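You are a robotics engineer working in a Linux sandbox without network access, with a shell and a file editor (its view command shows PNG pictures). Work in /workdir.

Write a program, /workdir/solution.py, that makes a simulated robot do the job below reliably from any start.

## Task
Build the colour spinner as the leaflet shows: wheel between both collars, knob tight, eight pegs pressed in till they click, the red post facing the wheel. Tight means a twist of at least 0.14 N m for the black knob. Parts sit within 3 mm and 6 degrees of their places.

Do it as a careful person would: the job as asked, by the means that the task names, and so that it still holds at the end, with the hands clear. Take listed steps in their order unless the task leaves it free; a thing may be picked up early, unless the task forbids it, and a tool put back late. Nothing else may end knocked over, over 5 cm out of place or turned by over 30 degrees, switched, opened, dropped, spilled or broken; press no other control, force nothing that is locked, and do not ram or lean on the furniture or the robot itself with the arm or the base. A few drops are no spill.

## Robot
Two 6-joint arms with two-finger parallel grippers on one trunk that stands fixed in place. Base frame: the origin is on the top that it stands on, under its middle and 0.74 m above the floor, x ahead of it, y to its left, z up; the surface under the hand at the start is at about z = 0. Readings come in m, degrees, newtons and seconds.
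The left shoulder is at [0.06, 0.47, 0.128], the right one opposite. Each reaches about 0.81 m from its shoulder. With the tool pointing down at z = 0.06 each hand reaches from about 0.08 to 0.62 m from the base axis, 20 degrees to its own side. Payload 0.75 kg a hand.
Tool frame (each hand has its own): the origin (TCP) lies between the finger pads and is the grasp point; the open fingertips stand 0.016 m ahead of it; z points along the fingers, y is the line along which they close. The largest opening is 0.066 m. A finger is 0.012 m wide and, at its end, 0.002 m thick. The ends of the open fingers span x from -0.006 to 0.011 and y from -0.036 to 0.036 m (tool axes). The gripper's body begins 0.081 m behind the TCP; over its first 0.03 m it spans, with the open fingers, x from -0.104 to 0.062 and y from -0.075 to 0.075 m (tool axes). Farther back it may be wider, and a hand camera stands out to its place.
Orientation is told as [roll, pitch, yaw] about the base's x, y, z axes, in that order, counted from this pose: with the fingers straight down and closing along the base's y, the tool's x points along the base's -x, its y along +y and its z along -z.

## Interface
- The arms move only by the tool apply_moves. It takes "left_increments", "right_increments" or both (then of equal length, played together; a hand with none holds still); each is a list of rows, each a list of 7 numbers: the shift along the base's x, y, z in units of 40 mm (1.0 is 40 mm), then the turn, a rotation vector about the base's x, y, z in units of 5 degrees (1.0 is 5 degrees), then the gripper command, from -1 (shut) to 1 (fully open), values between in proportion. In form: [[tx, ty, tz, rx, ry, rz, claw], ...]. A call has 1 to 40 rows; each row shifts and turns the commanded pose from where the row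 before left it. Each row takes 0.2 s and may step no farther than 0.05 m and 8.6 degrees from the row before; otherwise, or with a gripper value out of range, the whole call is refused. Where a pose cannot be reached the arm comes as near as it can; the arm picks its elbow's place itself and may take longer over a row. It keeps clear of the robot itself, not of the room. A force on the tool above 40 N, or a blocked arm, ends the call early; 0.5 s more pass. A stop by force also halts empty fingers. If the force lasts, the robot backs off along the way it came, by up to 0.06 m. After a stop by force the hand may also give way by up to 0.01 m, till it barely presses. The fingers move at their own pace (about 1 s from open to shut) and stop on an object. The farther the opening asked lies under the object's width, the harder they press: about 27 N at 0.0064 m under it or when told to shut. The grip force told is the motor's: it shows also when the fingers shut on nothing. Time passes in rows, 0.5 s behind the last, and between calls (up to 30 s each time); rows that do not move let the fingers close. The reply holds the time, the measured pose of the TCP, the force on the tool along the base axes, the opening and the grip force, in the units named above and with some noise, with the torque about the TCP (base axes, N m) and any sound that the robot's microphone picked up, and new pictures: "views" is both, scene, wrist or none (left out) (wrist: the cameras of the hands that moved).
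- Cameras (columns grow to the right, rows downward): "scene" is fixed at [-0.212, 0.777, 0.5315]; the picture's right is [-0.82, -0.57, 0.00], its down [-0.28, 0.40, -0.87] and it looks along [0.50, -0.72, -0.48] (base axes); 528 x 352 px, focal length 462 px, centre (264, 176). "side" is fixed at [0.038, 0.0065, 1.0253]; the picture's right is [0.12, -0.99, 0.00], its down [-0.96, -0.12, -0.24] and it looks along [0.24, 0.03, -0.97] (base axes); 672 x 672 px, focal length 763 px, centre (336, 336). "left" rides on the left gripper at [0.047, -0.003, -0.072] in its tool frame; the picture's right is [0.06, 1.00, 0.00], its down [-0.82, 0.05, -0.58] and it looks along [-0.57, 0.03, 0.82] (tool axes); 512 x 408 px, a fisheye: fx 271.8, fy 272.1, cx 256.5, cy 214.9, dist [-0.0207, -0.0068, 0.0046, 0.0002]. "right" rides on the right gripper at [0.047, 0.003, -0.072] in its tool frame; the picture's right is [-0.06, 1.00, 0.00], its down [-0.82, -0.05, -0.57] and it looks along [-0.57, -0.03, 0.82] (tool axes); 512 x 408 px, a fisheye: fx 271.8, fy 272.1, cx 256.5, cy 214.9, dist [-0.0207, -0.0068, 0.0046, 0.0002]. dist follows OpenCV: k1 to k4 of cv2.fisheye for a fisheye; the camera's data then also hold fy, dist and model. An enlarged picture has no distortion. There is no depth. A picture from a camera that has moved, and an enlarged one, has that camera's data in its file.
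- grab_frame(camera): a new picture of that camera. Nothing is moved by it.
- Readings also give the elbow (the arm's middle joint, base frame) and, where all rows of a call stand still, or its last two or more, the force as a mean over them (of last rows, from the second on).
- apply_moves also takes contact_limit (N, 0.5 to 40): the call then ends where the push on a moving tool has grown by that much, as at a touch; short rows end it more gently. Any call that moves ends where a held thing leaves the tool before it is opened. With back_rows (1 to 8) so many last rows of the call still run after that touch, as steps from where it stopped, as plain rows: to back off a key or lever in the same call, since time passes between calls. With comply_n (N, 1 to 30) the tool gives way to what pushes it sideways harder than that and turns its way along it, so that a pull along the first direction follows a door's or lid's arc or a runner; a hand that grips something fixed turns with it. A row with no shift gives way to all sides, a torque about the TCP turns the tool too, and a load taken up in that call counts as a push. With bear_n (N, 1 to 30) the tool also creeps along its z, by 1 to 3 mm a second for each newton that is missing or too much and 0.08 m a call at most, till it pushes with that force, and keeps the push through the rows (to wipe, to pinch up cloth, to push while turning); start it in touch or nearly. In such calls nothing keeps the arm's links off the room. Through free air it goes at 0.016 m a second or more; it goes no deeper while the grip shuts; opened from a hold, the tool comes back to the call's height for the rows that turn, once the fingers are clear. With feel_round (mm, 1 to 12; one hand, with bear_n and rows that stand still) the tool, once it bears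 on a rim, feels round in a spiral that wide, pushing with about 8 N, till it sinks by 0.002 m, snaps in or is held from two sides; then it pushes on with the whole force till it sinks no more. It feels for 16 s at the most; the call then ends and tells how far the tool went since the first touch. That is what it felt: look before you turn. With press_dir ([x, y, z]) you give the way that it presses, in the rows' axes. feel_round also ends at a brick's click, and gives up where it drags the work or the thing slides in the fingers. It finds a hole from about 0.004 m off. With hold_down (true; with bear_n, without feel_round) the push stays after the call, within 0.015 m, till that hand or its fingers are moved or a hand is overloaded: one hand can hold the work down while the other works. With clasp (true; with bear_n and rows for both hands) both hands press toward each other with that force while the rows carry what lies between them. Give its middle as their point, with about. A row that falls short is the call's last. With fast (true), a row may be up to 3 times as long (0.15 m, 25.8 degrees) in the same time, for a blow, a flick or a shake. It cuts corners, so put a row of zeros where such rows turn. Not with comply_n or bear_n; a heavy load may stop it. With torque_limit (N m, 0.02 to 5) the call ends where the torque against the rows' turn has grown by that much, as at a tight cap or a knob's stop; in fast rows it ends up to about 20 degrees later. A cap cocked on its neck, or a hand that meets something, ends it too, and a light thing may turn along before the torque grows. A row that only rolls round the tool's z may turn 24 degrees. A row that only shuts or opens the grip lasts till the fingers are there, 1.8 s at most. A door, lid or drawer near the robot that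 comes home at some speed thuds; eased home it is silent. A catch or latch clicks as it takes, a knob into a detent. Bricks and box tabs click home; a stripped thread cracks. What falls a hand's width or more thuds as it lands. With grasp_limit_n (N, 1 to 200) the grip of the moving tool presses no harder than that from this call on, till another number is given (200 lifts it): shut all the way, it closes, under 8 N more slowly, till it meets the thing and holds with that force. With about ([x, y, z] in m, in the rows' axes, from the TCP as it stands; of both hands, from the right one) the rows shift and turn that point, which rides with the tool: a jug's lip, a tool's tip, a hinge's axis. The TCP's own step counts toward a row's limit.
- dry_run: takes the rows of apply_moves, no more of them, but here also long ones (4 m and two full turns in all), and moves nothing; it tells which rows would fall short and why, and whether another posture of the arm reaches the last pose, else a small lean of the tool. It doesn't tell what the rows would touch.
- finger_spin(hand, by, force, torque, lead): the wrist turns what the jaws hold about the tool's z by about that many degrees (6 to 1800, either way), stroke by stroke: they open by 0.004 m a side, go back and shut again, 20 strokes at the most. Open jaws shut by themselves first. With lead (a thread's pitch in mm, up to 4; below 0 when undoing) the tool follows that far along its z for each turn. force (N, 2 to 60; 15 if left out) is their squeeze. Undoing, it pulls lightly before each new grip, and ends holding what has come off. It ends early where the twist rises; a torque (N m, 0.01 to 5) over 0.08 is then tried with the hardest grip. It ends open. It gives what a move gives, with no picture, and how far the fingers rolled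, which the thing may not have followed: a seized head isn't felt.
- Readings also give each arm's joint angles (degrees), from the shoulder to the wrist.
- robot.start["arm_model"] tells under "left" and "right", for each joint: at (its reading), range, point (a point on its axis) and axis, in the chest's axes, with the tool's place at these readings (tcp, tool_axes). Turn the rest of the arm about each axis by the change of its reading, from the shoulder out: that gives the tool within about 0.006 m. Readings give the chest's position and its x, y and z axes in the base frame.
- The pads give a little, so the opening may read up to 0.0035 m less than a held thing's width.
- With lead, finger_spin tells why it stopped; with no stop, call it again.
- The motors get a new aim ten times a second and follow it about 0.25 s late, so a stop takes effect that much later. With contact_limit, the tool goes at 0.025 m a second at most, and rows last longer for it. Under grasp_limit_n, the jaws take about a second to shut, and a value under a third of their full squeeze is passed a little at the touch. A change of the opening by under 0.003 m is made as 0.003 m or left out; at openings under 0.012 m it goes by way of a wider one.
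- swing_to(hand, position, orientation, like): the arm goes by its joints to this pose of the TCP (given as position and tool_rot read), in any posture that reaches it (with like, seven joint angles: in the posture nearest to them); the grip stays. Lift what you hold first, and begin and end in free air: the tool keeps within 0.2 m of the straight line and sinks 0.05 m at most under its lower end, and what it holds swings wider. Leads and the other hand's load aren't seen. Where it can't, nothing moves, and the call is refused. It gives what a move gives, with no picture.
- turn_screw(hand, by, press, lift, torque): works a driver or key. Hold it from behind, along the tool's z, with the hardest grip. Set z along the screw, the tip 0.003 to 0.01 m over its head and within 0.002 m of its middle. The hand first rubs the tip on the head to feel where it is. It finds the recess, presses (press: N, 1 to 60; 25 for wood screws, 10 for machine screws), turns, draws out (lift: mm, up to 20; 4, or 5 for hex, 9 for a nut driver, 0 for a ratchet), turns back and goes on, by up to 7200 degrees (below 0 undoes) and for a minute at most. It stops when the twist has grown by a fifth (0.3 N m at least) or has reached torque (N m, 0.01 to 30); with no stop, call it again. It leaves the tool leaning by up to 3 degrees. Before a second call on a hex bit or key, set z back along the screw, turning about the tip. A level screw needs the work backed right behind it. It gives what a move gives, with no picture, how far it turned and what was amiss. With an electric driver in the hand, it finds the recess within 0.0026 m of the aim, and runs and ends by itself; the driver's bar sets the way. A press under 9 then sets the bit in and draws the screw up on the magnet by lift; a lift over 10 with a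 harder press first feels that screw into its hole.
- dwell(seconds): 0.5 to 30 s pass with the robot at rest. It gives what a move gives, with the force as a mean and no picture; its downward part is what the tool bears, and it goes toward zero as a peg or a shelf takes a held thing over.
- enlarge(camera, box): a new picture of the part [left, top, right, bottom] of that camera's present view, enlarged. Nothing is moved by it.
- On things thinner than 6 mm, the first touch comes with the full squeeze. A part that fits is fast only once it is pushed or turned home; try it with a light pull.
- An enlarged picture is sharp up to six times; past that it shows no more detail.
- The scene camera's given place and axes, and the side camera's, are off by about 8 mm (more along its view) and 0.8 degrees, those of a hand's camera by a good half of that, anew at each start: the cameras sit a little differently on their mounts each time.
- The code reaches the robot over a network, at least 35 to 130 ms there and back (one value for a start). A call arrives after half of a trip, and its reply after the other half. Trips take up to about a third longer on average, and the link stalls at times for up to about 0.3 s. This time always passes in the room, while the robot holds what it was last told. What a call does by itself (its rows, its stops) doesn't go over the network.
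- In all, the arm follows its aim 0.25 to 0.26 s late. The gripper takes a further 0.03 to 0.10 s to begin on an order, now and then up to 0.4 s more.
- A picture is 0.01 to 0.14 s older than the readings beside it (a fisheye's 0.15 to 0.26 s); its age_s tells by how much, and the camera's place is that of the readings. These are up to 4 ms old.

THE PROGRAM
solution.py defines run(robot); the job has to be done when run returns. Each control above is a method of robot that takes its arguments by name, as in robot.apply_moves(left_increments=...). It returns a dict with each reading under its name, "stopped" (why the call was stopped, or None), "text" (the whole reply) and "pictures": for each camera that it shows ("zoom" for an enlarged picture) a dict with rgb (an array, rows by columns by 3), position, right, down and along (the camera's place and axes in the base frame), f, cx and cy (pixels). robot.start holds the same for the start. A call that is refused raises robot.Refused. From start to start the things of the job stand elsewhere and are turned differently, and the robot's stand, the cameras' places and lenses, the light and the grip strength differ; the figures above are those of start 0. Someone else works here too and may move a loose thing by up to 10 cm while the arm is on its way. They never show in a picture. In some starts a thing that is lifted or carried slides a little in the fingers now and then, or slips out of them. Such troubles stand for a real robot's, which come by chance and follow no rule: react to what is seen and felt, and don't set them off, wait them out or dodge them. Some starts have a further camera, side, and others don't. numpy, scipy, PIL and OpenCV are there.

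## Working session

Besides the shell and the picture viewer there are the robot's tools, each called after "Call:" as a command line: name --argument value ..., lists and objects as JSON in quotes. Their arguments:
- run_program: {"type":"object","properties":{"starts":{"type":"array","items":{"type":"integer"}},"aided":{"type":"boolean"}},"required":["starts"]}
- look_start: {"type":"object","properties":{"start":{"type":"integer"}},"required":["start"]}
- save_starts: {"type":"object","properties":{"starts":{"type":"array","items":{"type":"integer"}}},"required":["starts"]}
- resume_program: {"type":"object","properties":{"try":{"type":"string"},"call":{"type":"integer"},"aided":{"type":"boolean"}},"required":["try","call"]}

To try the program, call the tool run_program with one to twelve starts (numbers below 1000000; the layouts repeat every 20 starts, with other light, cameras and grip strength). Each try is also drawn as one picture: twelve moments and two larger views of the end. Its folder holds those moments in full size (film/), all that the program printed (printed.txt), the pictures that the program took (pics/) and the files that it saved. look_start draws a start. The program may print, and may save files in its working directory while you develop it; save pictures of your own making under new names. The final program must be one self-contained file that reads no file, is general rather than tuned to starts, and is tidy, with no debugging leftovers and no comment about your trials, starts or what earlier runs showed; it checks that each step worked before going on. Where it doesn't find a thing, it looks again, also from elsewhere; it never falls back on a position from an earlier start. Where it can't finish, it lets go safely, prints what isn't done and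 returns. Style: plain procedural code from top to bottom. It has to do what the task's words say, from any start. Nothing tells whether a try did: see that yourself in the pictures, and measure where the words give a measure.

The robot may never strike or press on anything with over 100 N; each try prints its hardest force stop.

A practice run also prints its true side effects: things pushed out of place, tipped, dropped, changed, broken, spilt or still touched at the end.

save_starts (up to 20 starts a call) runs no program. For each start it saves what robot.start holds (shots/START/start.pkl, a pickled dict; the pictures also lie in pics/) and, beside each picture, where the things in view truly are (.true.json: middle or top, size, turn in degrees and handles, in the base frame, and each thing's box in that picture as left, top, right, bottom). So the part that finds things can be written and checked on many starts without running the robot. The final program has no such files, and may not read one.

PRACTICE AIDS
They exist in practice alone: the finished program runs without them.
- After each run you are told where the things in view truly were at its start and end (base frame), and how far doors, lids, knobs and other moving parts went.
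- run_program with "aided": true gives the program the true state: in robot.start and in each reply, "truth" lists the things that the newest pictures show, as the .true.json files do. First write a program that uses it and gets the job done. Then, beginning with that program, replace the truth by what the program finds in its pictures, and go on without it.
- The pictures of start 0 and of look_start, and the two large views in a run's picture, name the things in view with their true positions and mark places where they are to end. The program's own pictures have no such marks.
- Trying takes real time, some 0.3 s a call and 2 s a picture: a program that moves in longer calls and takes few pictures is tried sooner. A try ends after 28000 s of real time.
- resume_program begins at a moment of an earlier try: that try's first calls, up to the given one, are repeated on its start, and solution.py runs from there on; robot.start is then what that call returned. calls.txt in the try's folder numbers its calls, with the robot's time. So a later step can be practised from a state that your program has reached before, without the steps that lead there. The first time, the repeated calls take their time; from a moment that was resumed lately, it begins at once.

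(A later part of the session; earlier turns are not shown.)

```bash
cd /workdir && cat src/g_hands.py | cut -c1-220
```

```text
# ---------------------------------------------------------------- choosing how to reach

TRAVEL = 0.12    # the hand and what it carries pass everything at this height
SPREAD = 0.018   # how much wider than a part the fingers open for it
ALL_ROUND = np.arange(0, 360, 15) * DEG
PARKED = {'left': (0.36, 0.38, 0.18), 'right': (0.36, -0.32, 0.18)}


def other(side):
    return 'left' if side == 'right' else 'right'


def azimuth(side, point):
    return heading(point[:2] - SHOULDER[side][:2])


def ease(side, tool):
    """How well the arm can take a pose: 1 is easy, and below 0 it is at a limit.

    The elbow is kept from swinging back or outward, where there may be a wall.
    """
    q, span = wanted_joints(side, tool), norm(wrist_offset(side, tool))
    inward = q[0] * (1 if side == 'right' else -1)
    elbow = ELBOW_OFFSET * np.cos(q[1]) + UPPER_ARM * np.sin(q[1])
    roll, bend, spin = abs(q[3:] / DEG)
    margins = ((76 - inward / DEG) / 3, (elbow + 0.06) / 0.025, (elbow * np.sin(inward) + 0.035) / 0.025,
               (0.596 - span) / 0.025, (bend - 15) / 20, (122 - bend) / 10, (85 - roll) / 20, (168 - spin) / 15)
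    return min(1, *margins) - roll / 400 - spin / 700


def viewpoint(side, points, nearest=-1):
    """How well, and from which pose, the hand's camera can look at these points."""
    arm, centre, options = arms[side], (points.max(0) + points.min(0)) / 2, []
    for back, lean, height in ((-0.02, 0, 0.17), (0.01, 0, 0.17), (0, 0, 0.22), (0.04, 10, 0.17), (0.04, 10, 0.22),
                               (0.1, 20, 0.17), (0.17, 25, 0.17)):
        for yaw in np.arange(-90, 91, 15) * DEG:
            tool = grasp_pose(carry(flat(*centre[:2], height, yaw), (-back, 0, 0)), yaw, lean * DEG)
            shown = in_view(arm['lens'], project(arm['lens'], carry(inv(tool @ arm['mount']), points))).mean()
            reach = ease(side, tool)
            score = min(reach, 5 * reach) + 2 * shown - 3 * back - 2 * height - 0.1 * abs(yaw)
            options.append((score - 9 * (back < nearest), tool))
    return max(options, key=lambda option: option[0])


@cache
def hand_points(opening):
    """Points on the fingers, the gripper's body and its camera, in the tool's frame."""
    levels = np.arange(-80, 17, 4)
    low, high, inner, outer = (np.interp(levels, [-81, -45, -10, 16], marks) for marks in (
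        [-31, -23, -10, -1], [28, 26, 14, 9], [8, 6, 2.6, 0], [45, 29, 13.4, 2]))
    finger = np.vstack([np.c_[low + share * (high - low), y, levels] for share in (0, 0.5, 1) for y in (inner, outer)])
    finger = finger / 1000 + [0, opening / 2, 0]
    body = [(x, y, -0.081) for x in np.linspace(-0.104, 0.062, 12) for y in np.linspace(-0.075, 0.075, 11)]
    lens = [(x, y, -0.062) for x in (0.04, 0.055, 0.07) for y in (-0.02, 0, 0.02)]
    return np.vstack([finger, finger * [1, -1, 1], body, lens])


def cylinders(points):
    """A row of upright cylinders, as x, y, radius and top, that covers a convex body."""
    corners = cv2.boxPoints(cv2.minAreaRect(np.float32(points[:, :2] * 1000))) / 1000
    short, long = sorted(corners[1:3] - corners[:2], key=norm)
    count = round(1.4 * norm(long) / norm(short))
    ticks = (np.arange(count) - (count - 1) / 2) / max(count - 1, 1) * (1 - norm(short) / norm(long))
    return [(*(corners.mean(0) + tick * long), norm(short) / 2 + 0.001, points[:, 2].max()) for tick in ticks]


def obstacles(kind, part):
    """Cylinders round the trunk, the spindle and all small parts but the one at this pose.

    A post that has not been made out counts as standing on the board, facing all ways.
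    """
    spindle = carry(things['base'], SPINDLE)
    found = [(0, 0, 0.06, 1)] + [(*spindle[:2], 0.016, 0.108)] * int(norm(spindle[:2] - part[:2, 3]) > 0.008)
    others = [(name, frame) for name, frames in job['loose'].items() for frame in frames]
    others += [('post', frame) for frame in sockets('post')[0] if kind != 'post' and not job['loose']['post']]
    others += [('peg', things['wheel'] @ flat(*hole(k))) for k in job['pegs']]
    for name, frame in others:
        if norm((frame - part)[:2, 3]) > 0.008:
            found += [each for body in shown_bodies(name, upright(frame)) for each in cylinders(carry(frame, body))]
    return np.array(found)


def merit(side, tool, opening, around):
    """How well the hand can come down to a pose between the things around it."""
    reach = ease(side, tool) if abs(tool[2, 1]) < 0.2 and tool[2, 2] < -0.69 else -9
    if reach < -1:
        return reach - 10
    reach = min(reach, ease(side, raised(tool, max(TRAVEL - tool[2, 3], 0.02))))
    points = carry(tool, hand_points(opening))
    beside = norm(points[:, None, :2] - around[:, :2], axis=2) - around[:, 2]
    room = np.maximum(beside, points[:, 2:] - around[:, 3]).min()
    above = (points[:, 2] - relief(points, 0.002)).min()
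    return reach + min(0, room / 0.008 - 1, above / 0.002 - 1)


def grasp(kind, spin, lean, pad=None):
    """The tool's pose in a part's frame: leaning off the part's axis, in a direction that is spun round it."""
    return grasp_pose(PARTS[kind]['grip'] * UP, spin, lean, pad or PARTS[kind]['pad'])


def holds(kind, part):
    """Groups of grasps, each group round the part's axis. A lying part can also be taken by its ends."""
    width, (low, high) = PARTS[kind]['width'], np.sort(surface(kind, np.eye(4))[:, 2])[[0, -1]]
    pad, spread = (None, SPREAD) if upright(part) else (FINGERTIPS, 0.012)
    for lean in np.array(range(-20 * (kind == 'post'), 46, 5) if upright(part) else range(-180, 180, 5)) * DEG:
        for spins in ALL_ROUND[::12 if upright(part) else 6, None] if kind == 'post' else [ALL_ROUND]:
            yield [dict(hold=grasp(kind, spin, lean, pad), spin=spin, lean=lean, width=width, opening=width + spread)
                   for spin in spins]
    for yaw in (-90 * DEG, 90 * DEG) * int(abs(part[2, 2]) < 0.2 and kind != 'post'):
        for spin in ALL_ROUND:
            axes = flat(0, 0, (low + high) / 2, spin) @ pose(turn=(0, 90 * DEG, 0))
            yield [dict(hold=axes @ grasp_pose((0, 0, 0), yaw, 0, FINGERTIPS), spin=spin, lean=None,
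                        width=high - low, opening=high - low + spread)]


def takings(kind, part):
    """For each hand, the best grasp of each group that it can take on a part."""
    around = obstacles(kind, part)
    found = [max((dict(way, part=part, side=side, merit=merit(side, part @ way['hold'], way['opening'], around))
                  for way in group), key=lambda way: way['merit']) for group in holds(kind, part) for side in arms]
    return [way for way in found if way['merit'] > -1]


def putting(kind, way, in_hand, target):
    """The merit of the best way round in which a hand can set a part at a target, and that turn."""
    around = obstacles(kind, target)
    return max((merit(way['side'], target @ flat(0, 0, 0, turn) @ inv(in_hand), way['opening'], around), turn)
               for turn in ([0] if kind == 'post' else ALL_ROUND))


def suits(kind, way, target, relay):
    """The knob and the wheel are fitted from straight above, and the post from behind its pointer."""
    if way['lean'] is None or abs(way['lean']) > 46 * DEG:
        return not upright(target) or (relay and way['lean'] and abs(way['lean']) < 61 * DEG)
    if kind == 'post':
        return relay or (way['spin'] == 0 and way['lean'] > -21 * DEG)
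    return relay or way['lean'] == 0 or kind in ('collar', 'peg')


def best_way(kind, grasps, target, favourite=None, relay=None):
    """Of these grasps, the best one for bringing a part to a target: its place, or else a relay."""
    ways = [dict(merit=-9, worth=-9)]
    for way in grasps:
        if suits(kind, way, target, relay):
            merits = way['merit'], putting(kind, way, inv(way['hold']), target)[0]
            awkward = 0.3 if way['lean'] is None else abs(way['lean'] / DEG - PARTS[kind]['lean']) / 500
            worth = min(merits) + 0.2 * max(merits) - awkward - 0.5 * (favourite == other(way['side']))
            ways.append(dict(way, merit=min(merits), worth=worth))
    return dict(max(ways, key=lambda way: way['worth']), relay=relay, detours=0)


def standing_relays(kind):
    """Places where a part can be stood to be taken anew, each with the thing that it is on."""
    if kind == 'post':
        return [('board', flat(*POST_PLACE, k * 90 * DEG)) for k in range(4)]
    if kind == 'peg':
        return [('board', flat(*PEG_PLACES[k])) for k in job['bare']]
    if job['mounted']:
        return [('wheel', flat(0, 0, DISC, (k + 0.5) * 45 * DEG) @ flat(0.054, 0)) for k in (1, 2, 3, 6, 7)]
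    return [('base', flat(*SPINDLE[:2], BASE_TOP, k * 60 * DEG) @ flat(0.06, 0)) for k in range(1, 6) if kind != 'wheel']


def lying_relays(kind, part):
    """The ways round in which a fallen part can be laid on a free spot of the board."""
    around = obstacles(kind, part)

    def room(place):
        return min(0.04, *(norm(carry(things['board'], place)[:2] - around[:, :2], axis=1) - around[:, 2]))

    place = max((np.array([x, 0.04, BOARD_TOP]) for x in (0.02, 0, 0.04, -0.02, 0.06, -0.04)), key=room)
    rest = at_rest(kind, untwist(part)[3:] if kind == 'post' else np.array(PARTS[kind]['tipped'][0]) * DEG)
    return [('board', flat(*place, yaw) @ rest) for yaw in ALL_ROUND[::2]]


def promise(way):
    return way['merit'] - way['detours'] - 2 * (way['merit'] < -0.1)


def choose_way(kind, parts, target, favourite=None, may_lie=True):
    """The best way to bring one of these parts to a target: directly, or else by relays."""
    way, detour = best_way(kind, [], target), 0.6 if kind == 'peg' else 0.1
    for part in parts:
        if way['merit'] < 0.4:
            way = max(way, best_way(kind, takings(kind, part), target, favourite), key=promise)
    for part in parts[:1] * int(promise(way) < 0.5 - detour):
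        grasps = takings(kind, part)
        for anchor, place in standing_relays(kind) + (lying_relays(kind, part) if may_lie and not upright(part) else []):
            if way['merit'] > 0.3 and not upright(place):
                break
            between = things[anchor] @ place
            first = best_way(kind, grasps, between, relay=(anchor, place))
            if first['merit'] - detour > promise(way):
                onward = (best_way(kind, takings(kind, between), target) if upright(place) else
                          choose_way(kind, [between], target, may_lie=False))
                first.update(merit=min(first['merit'], onward['merit']), detours=onward['detours'] + detour)
                way = max(way, first, key=promise)
    return way


# ---------------------------------------------------------------- getting about and keeping track

TABLE = [np.array([x, y, 0]) for y in (-0.1, 0.1, -0.3, 0.3) for x in (0.34, 0.18)]


def lift_needed(side, tool):
    """How far a pose has to be raised for the hand and what it holds to pass over everything."""
    held = arms[side]['held']
    points = np.vstack([hand_points(0.05)] + ([surface(held['kind'], held['pose'])] if held else []))
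    return TRAVEL - carry(tool, points)[:, 2].min()


def route(side, goal):
    """The legs that bring the tool over everything to a pose."""
    start = true_pose(side)
    if norm(goal[:2, 3] - start[:2, 3]) < 0.012 and norm(untwist(inv(start) @ goal)[3:]) < 15 * DEG:
        return [(goal, FAST)]
    lifts = [(frame, lift_needed(side, frame)) for frame in (start, goal)]
    return [(raised(frame, lift), FAST) for frame, lift in lifts if lift > 0] + [(goal, FAST)]


def settle(goal):
    """The legs that end at a pose always from the same side, so that friction acts alike."""
    start = raised(goal, 0.012)
    start[:3, 3] += 0.005 * goal[:3, 1]
    return [(start, 0.01), (goal, SLOW)]


def park(side):
    goal = grasp_pose(PARKED[side], 0)
    if norm((goal - true_pose(side))[:3, 3]) > 0.02:
        move(side, *route(side, goal))


def view(points, favourite=None):
    """Looks at some points from above, with the hand that sees them best."""
    options = []
    for side, arm in arms.items():
        score, tool = viewpoint(side, points)
        burden = 0 if arm['held'] is None else 3 if arm['held']['kind'] == 'wheel' else 1
        options.append((score + 1.5 * (side == favourite) - burden, side, tool))
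    _, side, tool = max(options, key=lambda option: option[0])
    park(other(side))
    return look(side, *route(side, tool), opening=None if arms[side]['held'] else FULL_OPENING)


def unhidden(shot, name):
    """The picture without the parts of it where something stands in front of this thing."""
    hiding = [carry(held_pose(side), body) for side, arm in arms.items() if arm['held']
              for body in PARTS[arm['held']['kind']]['bodies']]
    if job['mounted'] and name != 'board':
        bodies = [STACK] + [PEG_BODY + hole(k) for k in job['pegs']] + [WHEEL_DISC] * (name == 'base')
        hiding += [carry(things['wheel'], body) for body in bodies]
    rest = dict(shot)
    for points in hiding:
        cover_body(rest, points)
    return rest


def tie(name):
    """Once the wheel is on the spindle, the base and the wheel shift together."""
    if job['mounted'] and name != 'board':
        gap = (things['wheel'][:3, 3] - carry(things['base'], SPINDLE))[:2]
        things['base' if name == 'wheel' else 'wheel'][:2, 3] += gap if name == 'wheel' else -gap


def align_holes(shot):
    """Turns the wheel's pose so that its holes lie on the picture's dark spots."""
    turns = np.arange(-22, 22, 0.5) * DEG
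    spots = np.vstack([circle(hole(k), 0.002, 8)[0] for k in range(8)])
    pixels = np.array([project(shot, carry(inv(camera(shot)) @ things['wheel'] @ flat(0, 0, 0, turn), spots))
                       for turn in turns])
    brightness, shown = sample(shot['tints'], pixels)[..., 2], in_view(shot, pixels)
    if shown.any():
        dark = shown & (brightness < np.median(brightness[shown]) - 1)
        counts = np.convolve(dark.sum(1), np.array([1, 2, 3, 4, 3, 2, 1]) / 16, 'same')
        if counts.max() > 3:
            things['wheel'] = things['wheel'] @ flat(0, 0, 0, turns[np.argmax(counts)])


def follow(shot, name):
    """Keeps up with the board, the base or the wheel, which may have shifted a little."""
    loosen(name, 0.0015, *((4 * DEG, 0.0002, 0.2 * DEG) if name == 'wheel' else (0.3 * DEG,)))
    shot.setdefault('marks', [])  #DEV
    shot = unhidden(shot, name)
    if name == 'wheel' and job['mounted']:
        align_holes(shot)
    found = track(shot, name)
    tie(name)
    return found


def count_sectors(shot):
    """Tells by the sectors' colours which of the wheel's eight holes is which."""
    middles = circle(DISC * UP, 0.048, 8)[0]
    pixels = project(shot, carry(inv(camera(shot)) @ things['wheel'], middles))
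    tints, colours = sample(shot['tints'], pixels[None])[0, :, :2], wheel_pattern(*middles.T[:2, None])[0][0, :, :2]
    shown = in_view(shot, pixels)
    if shown.sum() >= 4:
        seen, *expected = (unit((each[shown] - each[shown].mean(0)).ravel())
                           for each in [tints] + [np.roll(colours, k, 0) for k in range(8)])
        scores = np.array(expected) @ seen
        LOG('sectors', scores)  #DEV
        if scores.max() > scores[0] + 0.3:
            things['wheel'] = things['wheel'] @ flat(0, 0, 0, np.argmax(scores) * 45 * DEG)


def locate(name, favourite=None, place=np.eye(4)):
    """Makes sure where the board, the base or the wheel is. Returns a picture of it and of a place on it."""
    last = things[name][:3, 3].copy()
    points = carry(things[name], np.vstack([BIG[name]['extent'], circle(place[:3, 3] + 0.03 * UP, 0.025, 8)[0]]))
    for aside in ((0, 0, 0), (0, -0.1, 0), (0, 0.1, 0), (0.08, 0, 0), (-0.08, 0, 0)):
        shot = view(points + aside, favourite)
        found = follow(shot, name)
        if not found and job['mounted'] and name != 'board':
            found = discover(shot, 'wheel', things['wheel'][2, 3], last, 0.14)
            tie('wheel')
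            found = found and (name == 'wheel' or discover(unhidden(shot, name), name, 0, things[name][:3, 3], 0.04))
        elif not found:
            found = discover(shot, name, last[2], last, 0.14)
        if found:
            if name == 'wheel':
                count_sectors(unhidden(shot, name))
            return shot if norm(things[name][:3, 3] - last) < 0.03 else locate(name, favourite, place)
    raise Trouble(f'the {name} is not to be found')


def in_place(kind, frame):
    """Whether a part at this pose is one of those that are already fitted."""
    if norm(frame[:2, 3] - carry(things['base'], SPINDLE)[:2]) < 0.012:
        return True
    return kind == 'peg' and any(norm((frame[:3, 3] - carry(things['wheel'], hole(k)))[:2]) < 0.01 for k in job['pegs'])


def note_parts(shot, sought, centre, thorough):
    """Brings the loose parts up to date with a picture. Returns those of the kind sought, the handiest first."""
    shot.setdefault('marks', [])  #DEV
    shot, seen = unhidden(shot, 'wheel'), {}
    for kind, known in job['loose'].items():
        found = spot(shot, kind, centre * [1, 1, 0] + 0.025 * UP, thorough=thorough and kind == sought)
        seen[kind] = [frame for frame in found if not in_place(kind, frame)]
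        job['loose'][kind] = seen[kind] + [frame for frame in known if not visible(shot, middle(kind, frame))]
    for k, place in enumerate(carry(things['board'], PEG_PLACES)):
        if any(norm(frame[:3, 3] - place) < 0.005 for frame in job['loose']['peg']):
            job['bare'].discard(k)
        elif visible(shot, place):
            job['bare'].add(k)
    return sorted(seen[sought], key=lambda frame: norm(frame[:3, 3] - SHOULDER['right']))


def searches(kind):
    """Looks, view after view, for loose parts of a kind: where one was left, on the board, then all round.

    Yields the parts of each view, and whether they have to be looked at more closely.
    """
    if kind == 'wheel':
        yield [things['wheel']], False
        return
    left_at, upset = job['left_at'], job['upset']
    job.update(left_at=None, upset=False)
    places = [(name, things[name][:3, 3]) for name in ('board', 'base')] + [(None, point) for point in TABLE]
    if left_at is not None:
        places = [(support(left_at), left_at)] + sorted(places, key=lambda place: norm(place[1] - left_at) + (not place[0]))
    for name, point in places:
        if name:
            shot = locate(name, place=flat(*POST_PLACE + 0.04 * UP) if (name, kind) == ('board', 'post') else np.eye(4))
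        else:
            shot = view(rectangle(point * [1, 1, 0], 0.18, 0.22, 6)[0])
        if not upset:
            yield note_parts(shot, kind, point, False), False
        for part in sorted(note_parts(shot, kind, point, True), key=upright):
            yield [part], True


# ---------------------------------------------------------------- taking and putting

def held_pose(side):
    return true_pose(side) @ arms[side]['held']['pose']


def grips(side, width):
    """Whether the fingers are as far apart as a part is wide."""
    return abs(arms[side]['opening'] + 0.0015 - width) < 0.004


def see_held(shot, side):
    """Measures how the part sits in the fingers, where it may have slid."""
    held = arms[side]['held']
    kind, axes = held['kind'], flat(0, 0, PARTS[held['kind']]['grip'], held['way']['spin'])
    require(grips(side, held['way']['width']), f'the {kind} is not in the fingers')
    if held['way']['lean'] is None:
        return
    outline, seen = part_outline(kind), inv(camera(shot)) @ held_pose(side)
    doubt = covariance([0.002, 0.002, 0.002, 2 * DEG, 2 * DEG, 3 * DEG] if kind == 'wheel' else
                       [0.002, 0.0007, 0.002, 1 * DEG, 3 * DEG, 5 * DEG if kind == 'knob' else 0.01], axes)
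    fits = [fit_outline(shot, outline, seen, doubt, reaches) for reaches in ((3, 2, 2), (12, 8, 5, 3, 2))]
    shift, _, share, hits = max(fits, key=lambda fit: fit[3])
    if share < 0.7:
        slides = [axes @ pose((0, 0, drop), (0, swing * DEG, 0)) @ inv(axes) for drop in (0, -0.004) for swing in (-12, 0, 12)]
        slid = max((fit_outline(shot, outline, seen @ slide, doubt, (12, 8, 5, 3, 2)) + (slide,) for slide in slides),
                   key=lambda fit: fit[3])
        if slid[2] > 0.75 and slid[3] > 1.2 * hits:
            shift, share = untwist(slid[4] @ twist(slid[0])), slid[2]
    held.update(sure=share > 0.42, clearest=max(held['clearest'], share))
    if held['sure'] and share > 0.78 * held['clearest']:
        held['pose'] = held['pose'] @ twist(shift)
    LOG('   held', kind, '%.2f' % share, shift[:3] * 1000, shift[3:] / DEG, 'in tool', held['pose'][:3, 3] * 1000, 'world', held_pose(side)[:3, 3] * 1000, held_pose(side)[:2, 2] / DEG)  #DEV
    require(held['sure'], f'the {kind} is not seen in the fingers')


def refit(shot, kind, part, doubt):
    """A part's pose in a new picture."""
    if kind == 'wheel':
        require(follow(shot, 'wheel'), 'the wheel is not where it was')
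        return things['wheel']
    name = support(middle(kind, part))
    if name:
        place = inv(things[name]) @ part
        follow(shot, name)
        part = things[name] @ place
    part, share = max((fit_part(shot, kind, part @ flat(0, 0, 0, turn * DEG), each) for each in (doubt, 0.001)
                       for turn in ((0, 12, -12) if kind == 'knob' else (0,))), key=lambda fit: fit[1])
    LOG('   refit', kind, part[:3, 3] * 1000, part[:3, 2], '%.2f' % share)  #DEV
    require(share > 0.55, f'the {kind} is not where it was')
    return part


def approach(kind, way):
    """Brings the open hand over a part. Returns its picture, and how high it is above the grasp."""
    side, goal = way['side'], way['part'] @ way['hold']
    over = surface(kind, way['part'])[:, 2].max() + 0.012 - carry(goal, FINGERTIPS)[2]
    park(other(side))
    return look(side, *route(side, raised(goal, over + 0.02)), (raised(goal, over), SLOW), opening=way['opening']), over


def find_way(kind, target, favourite):
    """Finds a loose part of this kind and a way to bring it to the target."""
    for parts, doubtful in searches(kind):
        for _ in range(3):
            way = choose_way(kind, parts, target, favourite)
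            if way['merit'] < -0.1:
                break
            if not doubtful:
                return way
            centre, axis = middle(kind, way['part']), way['part'][:3, 2]
            shot = unhidden(approach(kind, way)[0], 'wheel')
            parts = [frame for frame in spot(shot, kind, centre, 0.07 if kind == 'post' else 0.03, True)
                     if norm(middle(kind, frame) - centre) < 0.02][:1]
            job['loose'][kind] = parts + [frame for frame in job['loose'][kind] if frame is not way['part']]
            if parts and norm(middle(kind, parts[0]) - centre) < 0.005 and (
                    abs(parts[0][:3, 2] @ axis) if kind == 'collar' else parts[0][:3, 2] @ axis) > 0.97:
                return way
    raise Trouble(f'no loose {kind} is to be found within reach')


def take_hold(kind, way):
    """Comes down on a part, looking as it goes, and shuts the fingers on it."""
    side, arm = way['side'], arms[way['side']]
    LOG('PICK', kind, side, 'lean %s spin %.0f yaw %.0f merit %.2f' % (way['lean'] and round(way['lean'] / DEG), way['spin'] / DEG, facing(way['part'] @ way['hold']) / DEG, way['merit']), 'relay' * bool(way.get('relay'))
    job['left_at'] = way['part'][:3, 3]
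    shot, over = approach(kind, way)
    part = refit(shot, kind, way['part'], 0.005)
    for _ in range(3):
        goal = part @ way['hold']
        part = refit(look(side, (raised(goal, over), 0.008), (goal, SLOW)), kind, part, 0.002)
        LOG('   pick miss', (inv(part @ way['hold']) @ true_pose(side))[:3, 3] * 1000)  #DEV
        if norm((part @ way['hold'] - true_pose(side))[:3, 3]) < 0.002:
            break
    move(side, opening=0, rest=5)
    require(grips(side, way['width']), f'the fingers missed the {kind}')
    in_hand = inv(true_pose(side)) @ part
    in_hand[1, 3] -= carry(in_hand, carry(way['hold'], FINGERTIPS))[1]
    arm['held'] = dict(kind=kind, way=way, pose=in_hand, origin=true_pose(side), sure=True, clearest=0)


def pick(kind, way):
    """Takes a part, lifts it a little and looks how it sits."""
    side, taken = way['side'], way['part'][:3, 3]
    take_hold(kind, way)
    for frames in job['loose'].values():
        frames[:] = [frame for frame in frames if norm(frame[:3, 3] - taken) > 0.008]
    job['bare'] |= {k for k, place in enumerate(carry(things['board'], PEG_PLACES)) if norm(place - taken) < 0.005}
    see_held(look(side, (raised(true_pose(side), 0.03), SLOW)), side)


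def hover(side, anchor, place, height, tolerance, watcher=None):
    """Holds the part over its place on the anchor. Returns the tool's pose that puts it there."""
    held = arms[side]['held']

    def goal():
        return things[anchor] @ place @ flat(0, 0, 0, held['turn']) @ inv(held['pose'])

    def check(*legs):
        if watcher:
            move(side, *legs)
        shot = look(watcher) if watcher else look(side, *legs)
        see_held(shot, side)
        require(follow(shot, anchor), f'the {anchor} is not where it was')

    if not watcher:
        park(other(side))
    if len(route(side, goal())) > 1:
        check(*route(side, raised(goal(), max(height + 0.02, lift_needed(side, goal())))))
    for count in range(5):
        check(*settle(raised(goal(), height)))
        miss = carry(flat(0, 0, 0, -facing(goal())), (held_pose(side) - things[anchor] @ place)[:3, 3])
        LOG('   hover miss', (miss - height * UP) * 1000)  #DEV
        if norm(miss[:2] * [0.5, 1]) < tolerance * (1 + count / 4):
            break
    return goal()


def feel_round(side):
    """Lets the tool feel round in a small spiral until the part sinks."""
    reply = job['robot'].apply_moves(**{side + '_increments': [[0, 0, 0, 0, 0, 0, -1]] * 5},
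                                     bear_n=5, press_dir=[0, 0, -1], feel_round=3)
    note(reply)
    lose_aim(side)
    LOG('  BEAR', reply['clock'], true_pose(side)[:3, 3] * 1000, 'part', held_pose(side)[:3, 3] * 1000, arms[side]['force'], SOUND(reply))  #DEV


def lower(side, goal, heights):
    """Lowers the tool by stages to a pose, feeling for the way wherever the part is held up."""
    for height in heights:
        if true_pose(side)[2, 3] - goal[2, 3] > height + 0.002:
            move(side, (raised(goal, height), SLOW), push=0)
        if true_pose(side)[2, 3] - goal[2, 3] > height + 0.004:
            feel_round(side)
            goal = raised(true_pose(side), goal[2, 3] - true_pose(side)[2, 3])
    return true_pose(side)[2, 3] - goal[2, 3]


def part_with(side):
    """Notes where the held part has left the hand."""
    if arms[side]['held']:
        job['left_at'] = held_pose(side)[:3, 3]
        if arms[side]['held']['kind'] == 'wheel':
            things['wheel'] = flat(*job['left_at'][:2], TRAY_FLOOR, heading(held_pose(side)[:, 0]))
            forget('wheel')
    arms[side]['held'] = None


def let_go(side, rise=0.05):
    """Opens the fingers and lifts the hand."""
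    held = arms[side]['held']
    part_with(side)
    move(side, opening=held['way']['opening'] if held else PARTS['knob']['width'] + SPREAD, rest=4)
    move(side, (raised(true_pose(side), rise), 0.008), push=0)
    regain_aim(side)


def put_down(side, anchor, place):
    """Sets the held part on a place from where it can be taken again."""
    if arms[side]['held']['kind'] in ('peg', 'post') and upright(place):
        lower(side, hover(side, anchor, place, 0.017, 0.0007), [0.004, 0])
    else:
        move(side, (hover(side, anchor, place, 0.012, 0.003), SLOW), push=0)
    let_go(side)


def put_back(side):
    """Sets the held part down where it was taken."""
    origin = arms[side]['held']['origin']
    park(other(side))
    move(side, *route(side, raised(origin, 0.04)), *settle(raised(origin, 0.016)))
    lower(side, origin, [0.003, 0])
    let_go(side)


def fetch(kind, anchor, place, favourite=None):
    """Gets a part into a hand that can fit it at a place on the anchor. Returns that hand."""
    for _ in range(4):
        if not any(arm['held'] for arm in arms.values()):
            pick(kind, find_way(kind, things[anchor] @ place, favourite))
        side, held = next((side, arm['held']) for side, arm in arms.items() if arm['held'])
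        relay = held['way']['relay']
        target = things[relay[0]] @ relay[1] if relay else things[anchor] @ place
        score, held['turn'] = putting(kind, held['way'], held['pose'], target)
        LOG('   putting %.2f' % score)  #DEV
        if score < -0.8 or not held['sure']:
            put_back(side)
        elif relay:
            put_down(side, *relay)
        else:
            return side
    raise Trouble(f'the {kind} cannot be brought to its place')
```

```bash
cd /workdir && cat src/h_steps.py | cut -c1-220
```

```text
# ---------------------------------------------------------------- the steps

COLLAR_SEAT, WHEEL_SEAT = flat(*SPINDLE[:2], BASE_TOP), flat(*SPINDLE[:2], BASE_TOP + 0.012)
TOP_COLLAR_SEAT, KNOB_SEAT = flat(0, 0, HUB_TOP), flat(0, 0, HUB_TOP + 0.012)
POST_SEAT = flat(*SOCKET - 0.006 * UP, np.pi)
STACK = lathe((DISC, HUB_RADIUS), (0.071, HUB_RADIUS))
SPINDLE_SHOULDER = 0.080
STROKE = 140  # degrees to either side


def survey():
    """Finds the board, the wheel and the base, and sees each from three sides to calibrate the arms."""
    for side in arms:
        regain_aim(side)
    for side, name, floor, centre in (('right', 'board', 0, (0.3, -0.17)), ('left', 'wheel', TRAY_FLOOR, (0.33, 0.36)),
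                                      ('left', 'base', 0, (0.3, 0.12))):
        for aside in ((0, 0), (-0.06, 0), (0, -0.09), (0, 0.07), (0.06, 0)):
            point = np.add(centre, aside)
            shot = look(side, (grasp_pose((*point, 0.27), 0, -6 * DEG), FAST), opening=FULL_OPENING)
            found = shot and discover(shot, name, floor, point, 0.2)
            if found:
                break
        require(found, f'the {name} is not to be found')
        for turn, lean, height in ((-35, 10, 0.16), (45, 15, 0.14)):
            point = things[name][:3, 3]
            yaw = turn * DEG + 0.5 * azimuth(side, point)
            tool = grasp_pose(carry(flat(*point, yaw), (0, 0, height)), yaw, lean * DEG * (name != 'base'))
            loosen(name, 0.0003, 0.1 * DEG)
            shot = look(side, (tool, FAST)) if ease(side, tool) > -0.5 else None
            if shot and not track(shot, name):
                discover(shot, name, floor, point, 0.14)


def thread_on(side, anchor, place, watcher=None):
    """Slides the held collar or wheel down the spindle to its place."""
    to_shoulder = things['base'][2, 3] + SPINDLE_SHOULDER - (things[anchor] @ place)[2, 3]
    goal = hover(side, anchor, place, to_shoulder + 0.018, 0.0008, watcher)
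    left = lower(side, goal, [to_shoulder - 0.006, 0.001])
    require(left < to_shoulder - 0.003, 'the part does not go over the spindle')


def standing(kind, anchor, place, side, leeway=0.002):
    """Looks whether a part of this kind stands at a place on the anchor; in doubt, with both hands. Returns its pose if so."""
    for favourite in (side, other(side)):
        shot = locate(anchor, favourite, place)
        target = things[anchor] @ place
        found, share = max((fit_part(shot, kind, target @ flat(0, 0, 0, turn * DEG), 0.001, leeway)
                            for turn in ((0, 18) if kind == 'knob' else (0,))), key=lambda fit: fit[1])
        score = (share + coloured(shot, kind, found)) * (norm((found - target)[:3, 3]) < 1.5 * leeway)
        LOG('   seated', kind, (found - target)[:3, 3] * 1000, '%.2f' % share, '%.2f' % coloured(shot, kind, found))  #DEV
        if abs(score - 0.65) > 0.15:
            break
    return [found] * int(score > 0.65)


def add_collar(anchor, place):
    if any(arm['held'] for arm in arms.values()):
        locate(anchor, 'right')
    elif standing('collar', anchor, place, 'right'):
        return
    side = fetch('collar', anchor, place)
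    thread_on(side, anchor, place)
    let_go(side)
    require(standing('collar', anchor, place, side), 'the collar is not seated')


def wheel_is_on():
    locate('base', 'left')
    if any(arm['held'] for arm in arms.values()):
        return False
    locate('wheel', 'left')
    return norm(things['wheel'][:3, 3] - (things['base'] @ WHEEL_SEAT)[:3, 3]) < 0.005


def seat_wheel():
    things['wheel'] = flat(*(things['base'] @ WHEEL_SEAT)[:3, 3], heading(things['wheel'][:, 0]))
    forget('wheel')


def add_wheel():
    if not wheel_is_on():
        side = fetch('wheel', 'base', WHEEL_SEAT)
        watcher = other(side)
        sight = viewpoint(watcher, carry(things['base'] @ WHEEL_SEAT, BIG['wheel']['extent']), 0.15)[1]
        move(watcher, *route(watcher, sight), opening=FULL_OPENING)
        thread_on(side, 'base', WHEEL_SEAT, watcher)
        let_go(side, 0.09)
        seat_wheel()
        require(wheel_is_on(), 'the wheel is not seated')
    job['mounted'] = True
    seat_wheel()


def screw_down(side):
    """Turns the gripped knob, stroke by stroke, to its stop. It is pressed so that the base stays put."""
    centre = flat(*(things['wheel'] @ raised(KNOB_SEAT, 0.005))[:3, 3])
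    ahead = azimuth(side, centre[:3, 3])

    def at(turn):
        return centre @ grasp('knob', ahead + turn * DEG, 0), FAST

    def present():
        return wrap(facing(true_pose(side)) - ahead) / DEG

    for stroke in range(16):
        push = 12 if stroke else 4
        move(side, at(present()), push=push, rest=2)
        stopped = move(side, *map(at, np.linspace(present(), -STROKE, 9)[1:]), push=push, torque_limit=0.3)['stopped']
        if stopped:
            twisting = [move(side, *legs, push=16, rest=1)[side + '_moment'][2] for legs in ([(at(present() - 12)[0], SLOW)], [])]
            LOG('  STROKE', stroke, twisting, true_pose(side)[:3, 3] * 1000); TRUTH(side, ('knob', 'base'))  #DEV
            move(side, at(present()), push=0, rest=1)
            return 'torque' in stopped and np.mean(twisting) > 0.25
        move(side, at(present()), push=0, rest=1)
        move(side, opening=0.044, rest=3, push=0)
        move(side, *map(at, np.linspace(present(), STROKE, 9)[1:]), push=0)
        move(side, opening=0, rest=4, push=0)
        if not grips(side, PARTS['knob']['width']):
            break
    return False


def add_knob():
    holding = any(arm['held'] for arm in arms.values())
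    on_stud = standing('knob', 'wheel', raised(KNOB_SEAT, 0.004), 'left', 0.005)
    if on_stud and not holding:
        way = best_way('knob', takings('knob', on_stud[0]), on_stud[0])
        require(way['merit'] > -0.5, 'the knob is out of reach')
        side = way['side']
        take_hold('knob', way)
    else:
        side = fetch('knob', 'wheel', KNOB_SEAT)
        move(side, (raised(hover(side, 'wheel', KNOB_SEAT, 0.018, 0.0006), 0.005), SLOW), push=0)
    part_with(side)
    tight = screw_down(side)
    let_go(side)
    require(tight and standing('knob', 'wheel', KNOB_SEAT, side), 'the knob is not tight')


def off_station(side, number):
    """How far the wheel has to turn anticlockwise to bring this hole nearest to an arm's shoulder."""
    wheel = things['wheel']
    return wrap(heading(SHOULDER[side] - wheel[:3, 3]) - heading(wheel[:, 0]) - number * 45 * DEG)


def turning_pose(side, number, turn, height, lean):
    """The tool's pose round a fitted peg, once the wheel has turned by so much."""
    point = carry(things['wheel'] @ flat(0, 0, height, turn), hole(number))
    return flat(*point) @ grasp('peg', azimuth(side, point), lean * DEG)


def turning_lean(side, number, turn):
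    """How well, and with which lean, an arm can turn the wheel by so much."""
    return max((min(ease(side, turning_pose(side, number, each, 0.02, lean)) for each in (0, turn)) - lean / 300, lean)
               for lean in range(15, 46, 5))


def peg_side():
    """The hand that fits the pegs: the right one, which is next to the board, if it reaches the wheel."""
    return 'right' if turning_lean('right', min(range(8), key=lambda k: abs(off_station('right', k))), 0)[0] > -0.1 else 'left'


def turn_wheel(side):
    """Turns the wheel on by one hole, with the nearest fitted peg between the open fingers."""
    number = min(job['pegs'], key=lambda k: abs(off_station(side, k)))
    turn = off_station(side, number - 1)
    lean = turning_lean(side, number, turn)[1]

    def at(share, height):
        return turning_pose(side, number, share * turn, height, lean)

    LOG('TURN', side, turn / DEG, lean)  #DEV
    park(other(side))
    shot = look(side, *route(side, at(0, 0.04)), (at(0, 0.03), SLOW), opening=PARTS['peg']['width'] + 0.008)
    require(follow(shot, 'wheel'), 'the wheel is not where it was')
    move(side, *[(at(share, 0.004), 0.006) for share in np.linspace(0, 1.07, 7)], push=0, rest=2)
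    move(side, (at(1, 0.04), 0.008), push=0)
    things['wheel'] = things['wheel'] @ flat(0, 0, 0, turn)


def count_pegs(side):
    """Looks at the wheel, and strikes out the pegs whose holes show dark and open."""
    shot = locate('wheel', side)
    for number in list(job['pegs']):
        frame = things['wheel'] @ flat(*hole(number))
        spots = carry(frame, np.vstack([circle((0, 0, 0), 0.0015, 8)[0], circle((0, 0, 0), 0.005, 8)[0]]))
        brightness = sample(shot['tints'], project(shot, carry(inv(camera(shot)), spots))[None])[0, :, 2]
        LOG('   peg', number, '%.2f %.2f' % (brightness[8:].mean() - brightness[:8].mean(), coloured(shot, 'peg', frame)))  #DEV
        if visible(shot, spots).all() and brightness[:8].mean() < brightness[8:].mean() - 0.6 and coloured(shot, 'peg', frame) < 0.3:
            job['pegs'].remove(number)


def press_in(side, goal):
    """Sets the held peg's pin down on its hole and presses. Returns whether the peg snapped in."""
    job['snapped'], start, bias = False, true_pose(side), arms[side]['bias']
    ahead = flat(0, 0, 0, facing(goal))[:3, 0]
    gap = (goal - start)[:3, 3]
    keep_lead(side)
    move(side, (pose(ahead * (ahead @ gap - 0.0006) + UP * (gap[2] + 0.005)) @ start, 0.003), push=0)
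    LOG('  LAND', 0.6, 0, carry(flat(0, 0, 0, -heading(ahead)), (true_pose(side) - goal)[:3, 3]) * 1000, arms[side]['force'])  #DEV
    seat = raised(true_pose(side), (goal - true_pose(side))[2, 3])
    for push in (4, 8, 12, 15, 18):
        move(side, (seat, SLOW), push=push, rest=1)
        LOG('  PRESS', push, carry(flat(0, 0, 0, -heading(ahead)), (true_pose(side) - goal)[:3, 3]) * 1000, arms[side]['force'], job['snapped'])  #DEV
        if job['snapped'] or (push > 4 and (true_pose(side) - seat)[2, 3] > 0.0053):
            break
    move(side, (raised(true_pose(side), 0.001), SLOW), push=0, rest=1)
    arms[side]['bias'] = bias
    return job['snapped']


def add_peg(side):
    """Fits a peg in the open hole that is nearest to this arm."""
    number = min((k for k in range(8) if k not in job['pegs']), key=lambda k: abs(off_station(side, k)))
    place = flat(*hole(number), number * 45 * DEG)
    side = fetch('peg', 'wheel', place, side)
    for aside in np.array([(0, 0), (0.5, -0.6), (-0.8, 0.4), (1, 0.6), (0, -1.2), (0, 1.2)]) / 1000:
        if press_in(side, hover(side, 'wheel', place @ flat(*aside), 0.018, 0.00045)):
            job['pegs'].append(number)
            LOG('SNAP', aside * 1000)  #DEV
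            let_go(side)
            job['left_at'] = None
            return
        move(side, (raised(true_pose(side), 0.015), SLOW), push=0)
        regain_aim(side)
    raise Trouble('the peg does not snap in')


def add_pegs(count):
    """Goes on until the wheel is seen to have so many pegs."""
    for _ in range(12):
        count_pegs(peg_side())
        if len(job['pegs']) >= count:
            return
        side = peg_side()
        if any(arm['held'] for arm in arms.values()) or any(
                abs(off_station(side, k)) < 25 * DEG for k in range(8) if k not in job['pegs']):
            add_peg(side)
            if len(job['pegs']) == count < 8:
                return
        else:
            turn_wheel(side)
    raise Trouble('the wheel does not turn')


def add_post():
    holding = any(arm['held'] for arm in arms.values())
    if standing('post', 'base', POST_SEAT, 'right') and not holding:
        return
    side = fetch('post', 'base', POST_SEAT)
    goal = hover(side, 'base', POST_SEAT, 0.023, 0.0007)
    require(lower(side, goal, [0.008]) < 0.012, 'the post does not enter its socket')
    for push in (8, 14):
        move(side, (goal, SLOW), push=push, rest=2)
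        LOG('  POST', push, (true_pose(side) - goal)[:3, 3] * 1000, arms[side]['force']); TRUTH(side, 'post')  #DEV
    move(side, (true_pose(side), SLOW), push=0, rest=1)
    let_go(side)
    require(standing('post', 'base', POST_SEAT, side), 'the post is not seated')


def clear_hands():
    for side, arm in arms.items():
        if arm['held']:
            put_back(side)
    for side in arms:
        park(side)


STEPS = [('finding the parts', survey),
         ('the lower collar', add_collar, 'base', COLLAR_SEAT),
         ('the wheel', add_wheel),
         ('the upper collar', add_collar, 'wheel', TOP_COLLAR_SEAT),
         ('the knob', add_knob),
         *[(f'peg {count}', add_pegs, count) for count in range(1, 9)],
         ('the red post', add_post)]


def recover():
    """Brings both hands up into free air, open unless they hold a part."""
    job['upset'] = True
    for side, arm in arms.items():
        arm['bias'] = np.zeros(6)
        if not (arm['held'] and grips(side, arm['held']['way']['width'])):
            part_with(side)
            move(side, opening=min(max(arm['opening'], 0.012) + SPREAD, FULL_OPENING), rest=3, push=0)
        if lift_needed(side, true_pose(side)) > 0:
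            move(side, (raised(true_pose(side), lift_needed(side, true_pose(side))), 0.008), push=0)
        regain_aim(side)


def attempt(step, *arguments):
    """Tries a step several times. Returns whether it got done."""
    for count in range(6):
        try:
            if count or step is clear_hands:
                recover()
            step(*arguments)
            return True
        except (Trouble, job['robot'].Refused) as trouble:
            print(f'Trouble: {trouble}.')
            LOG('TROUBLE', trouble)  #DEV
    return False


def run(robot):
    begin(robot)
    job['robot'] = COUNTED(robot)  #DEV
    if STATE: RESTORE(robot)  #DEV
    CHECK(job['done'])  #DEV
    while job['done'] < len(STEPS) and attempt(*STEPS[job['done']][1:]):
        job.update(done=job['done'] + 1, left_at=None, upset=False)
        CHECK(job['done'])  #DEV
    attempt(clear_hands)
    FLUSH()  #DEV
    missing = [step[0] for step in STEPS[job['done']:]]
    print('Not done: ' + ', '.join(missing) + '.' if missing else 'The colour spinner is built.')
```

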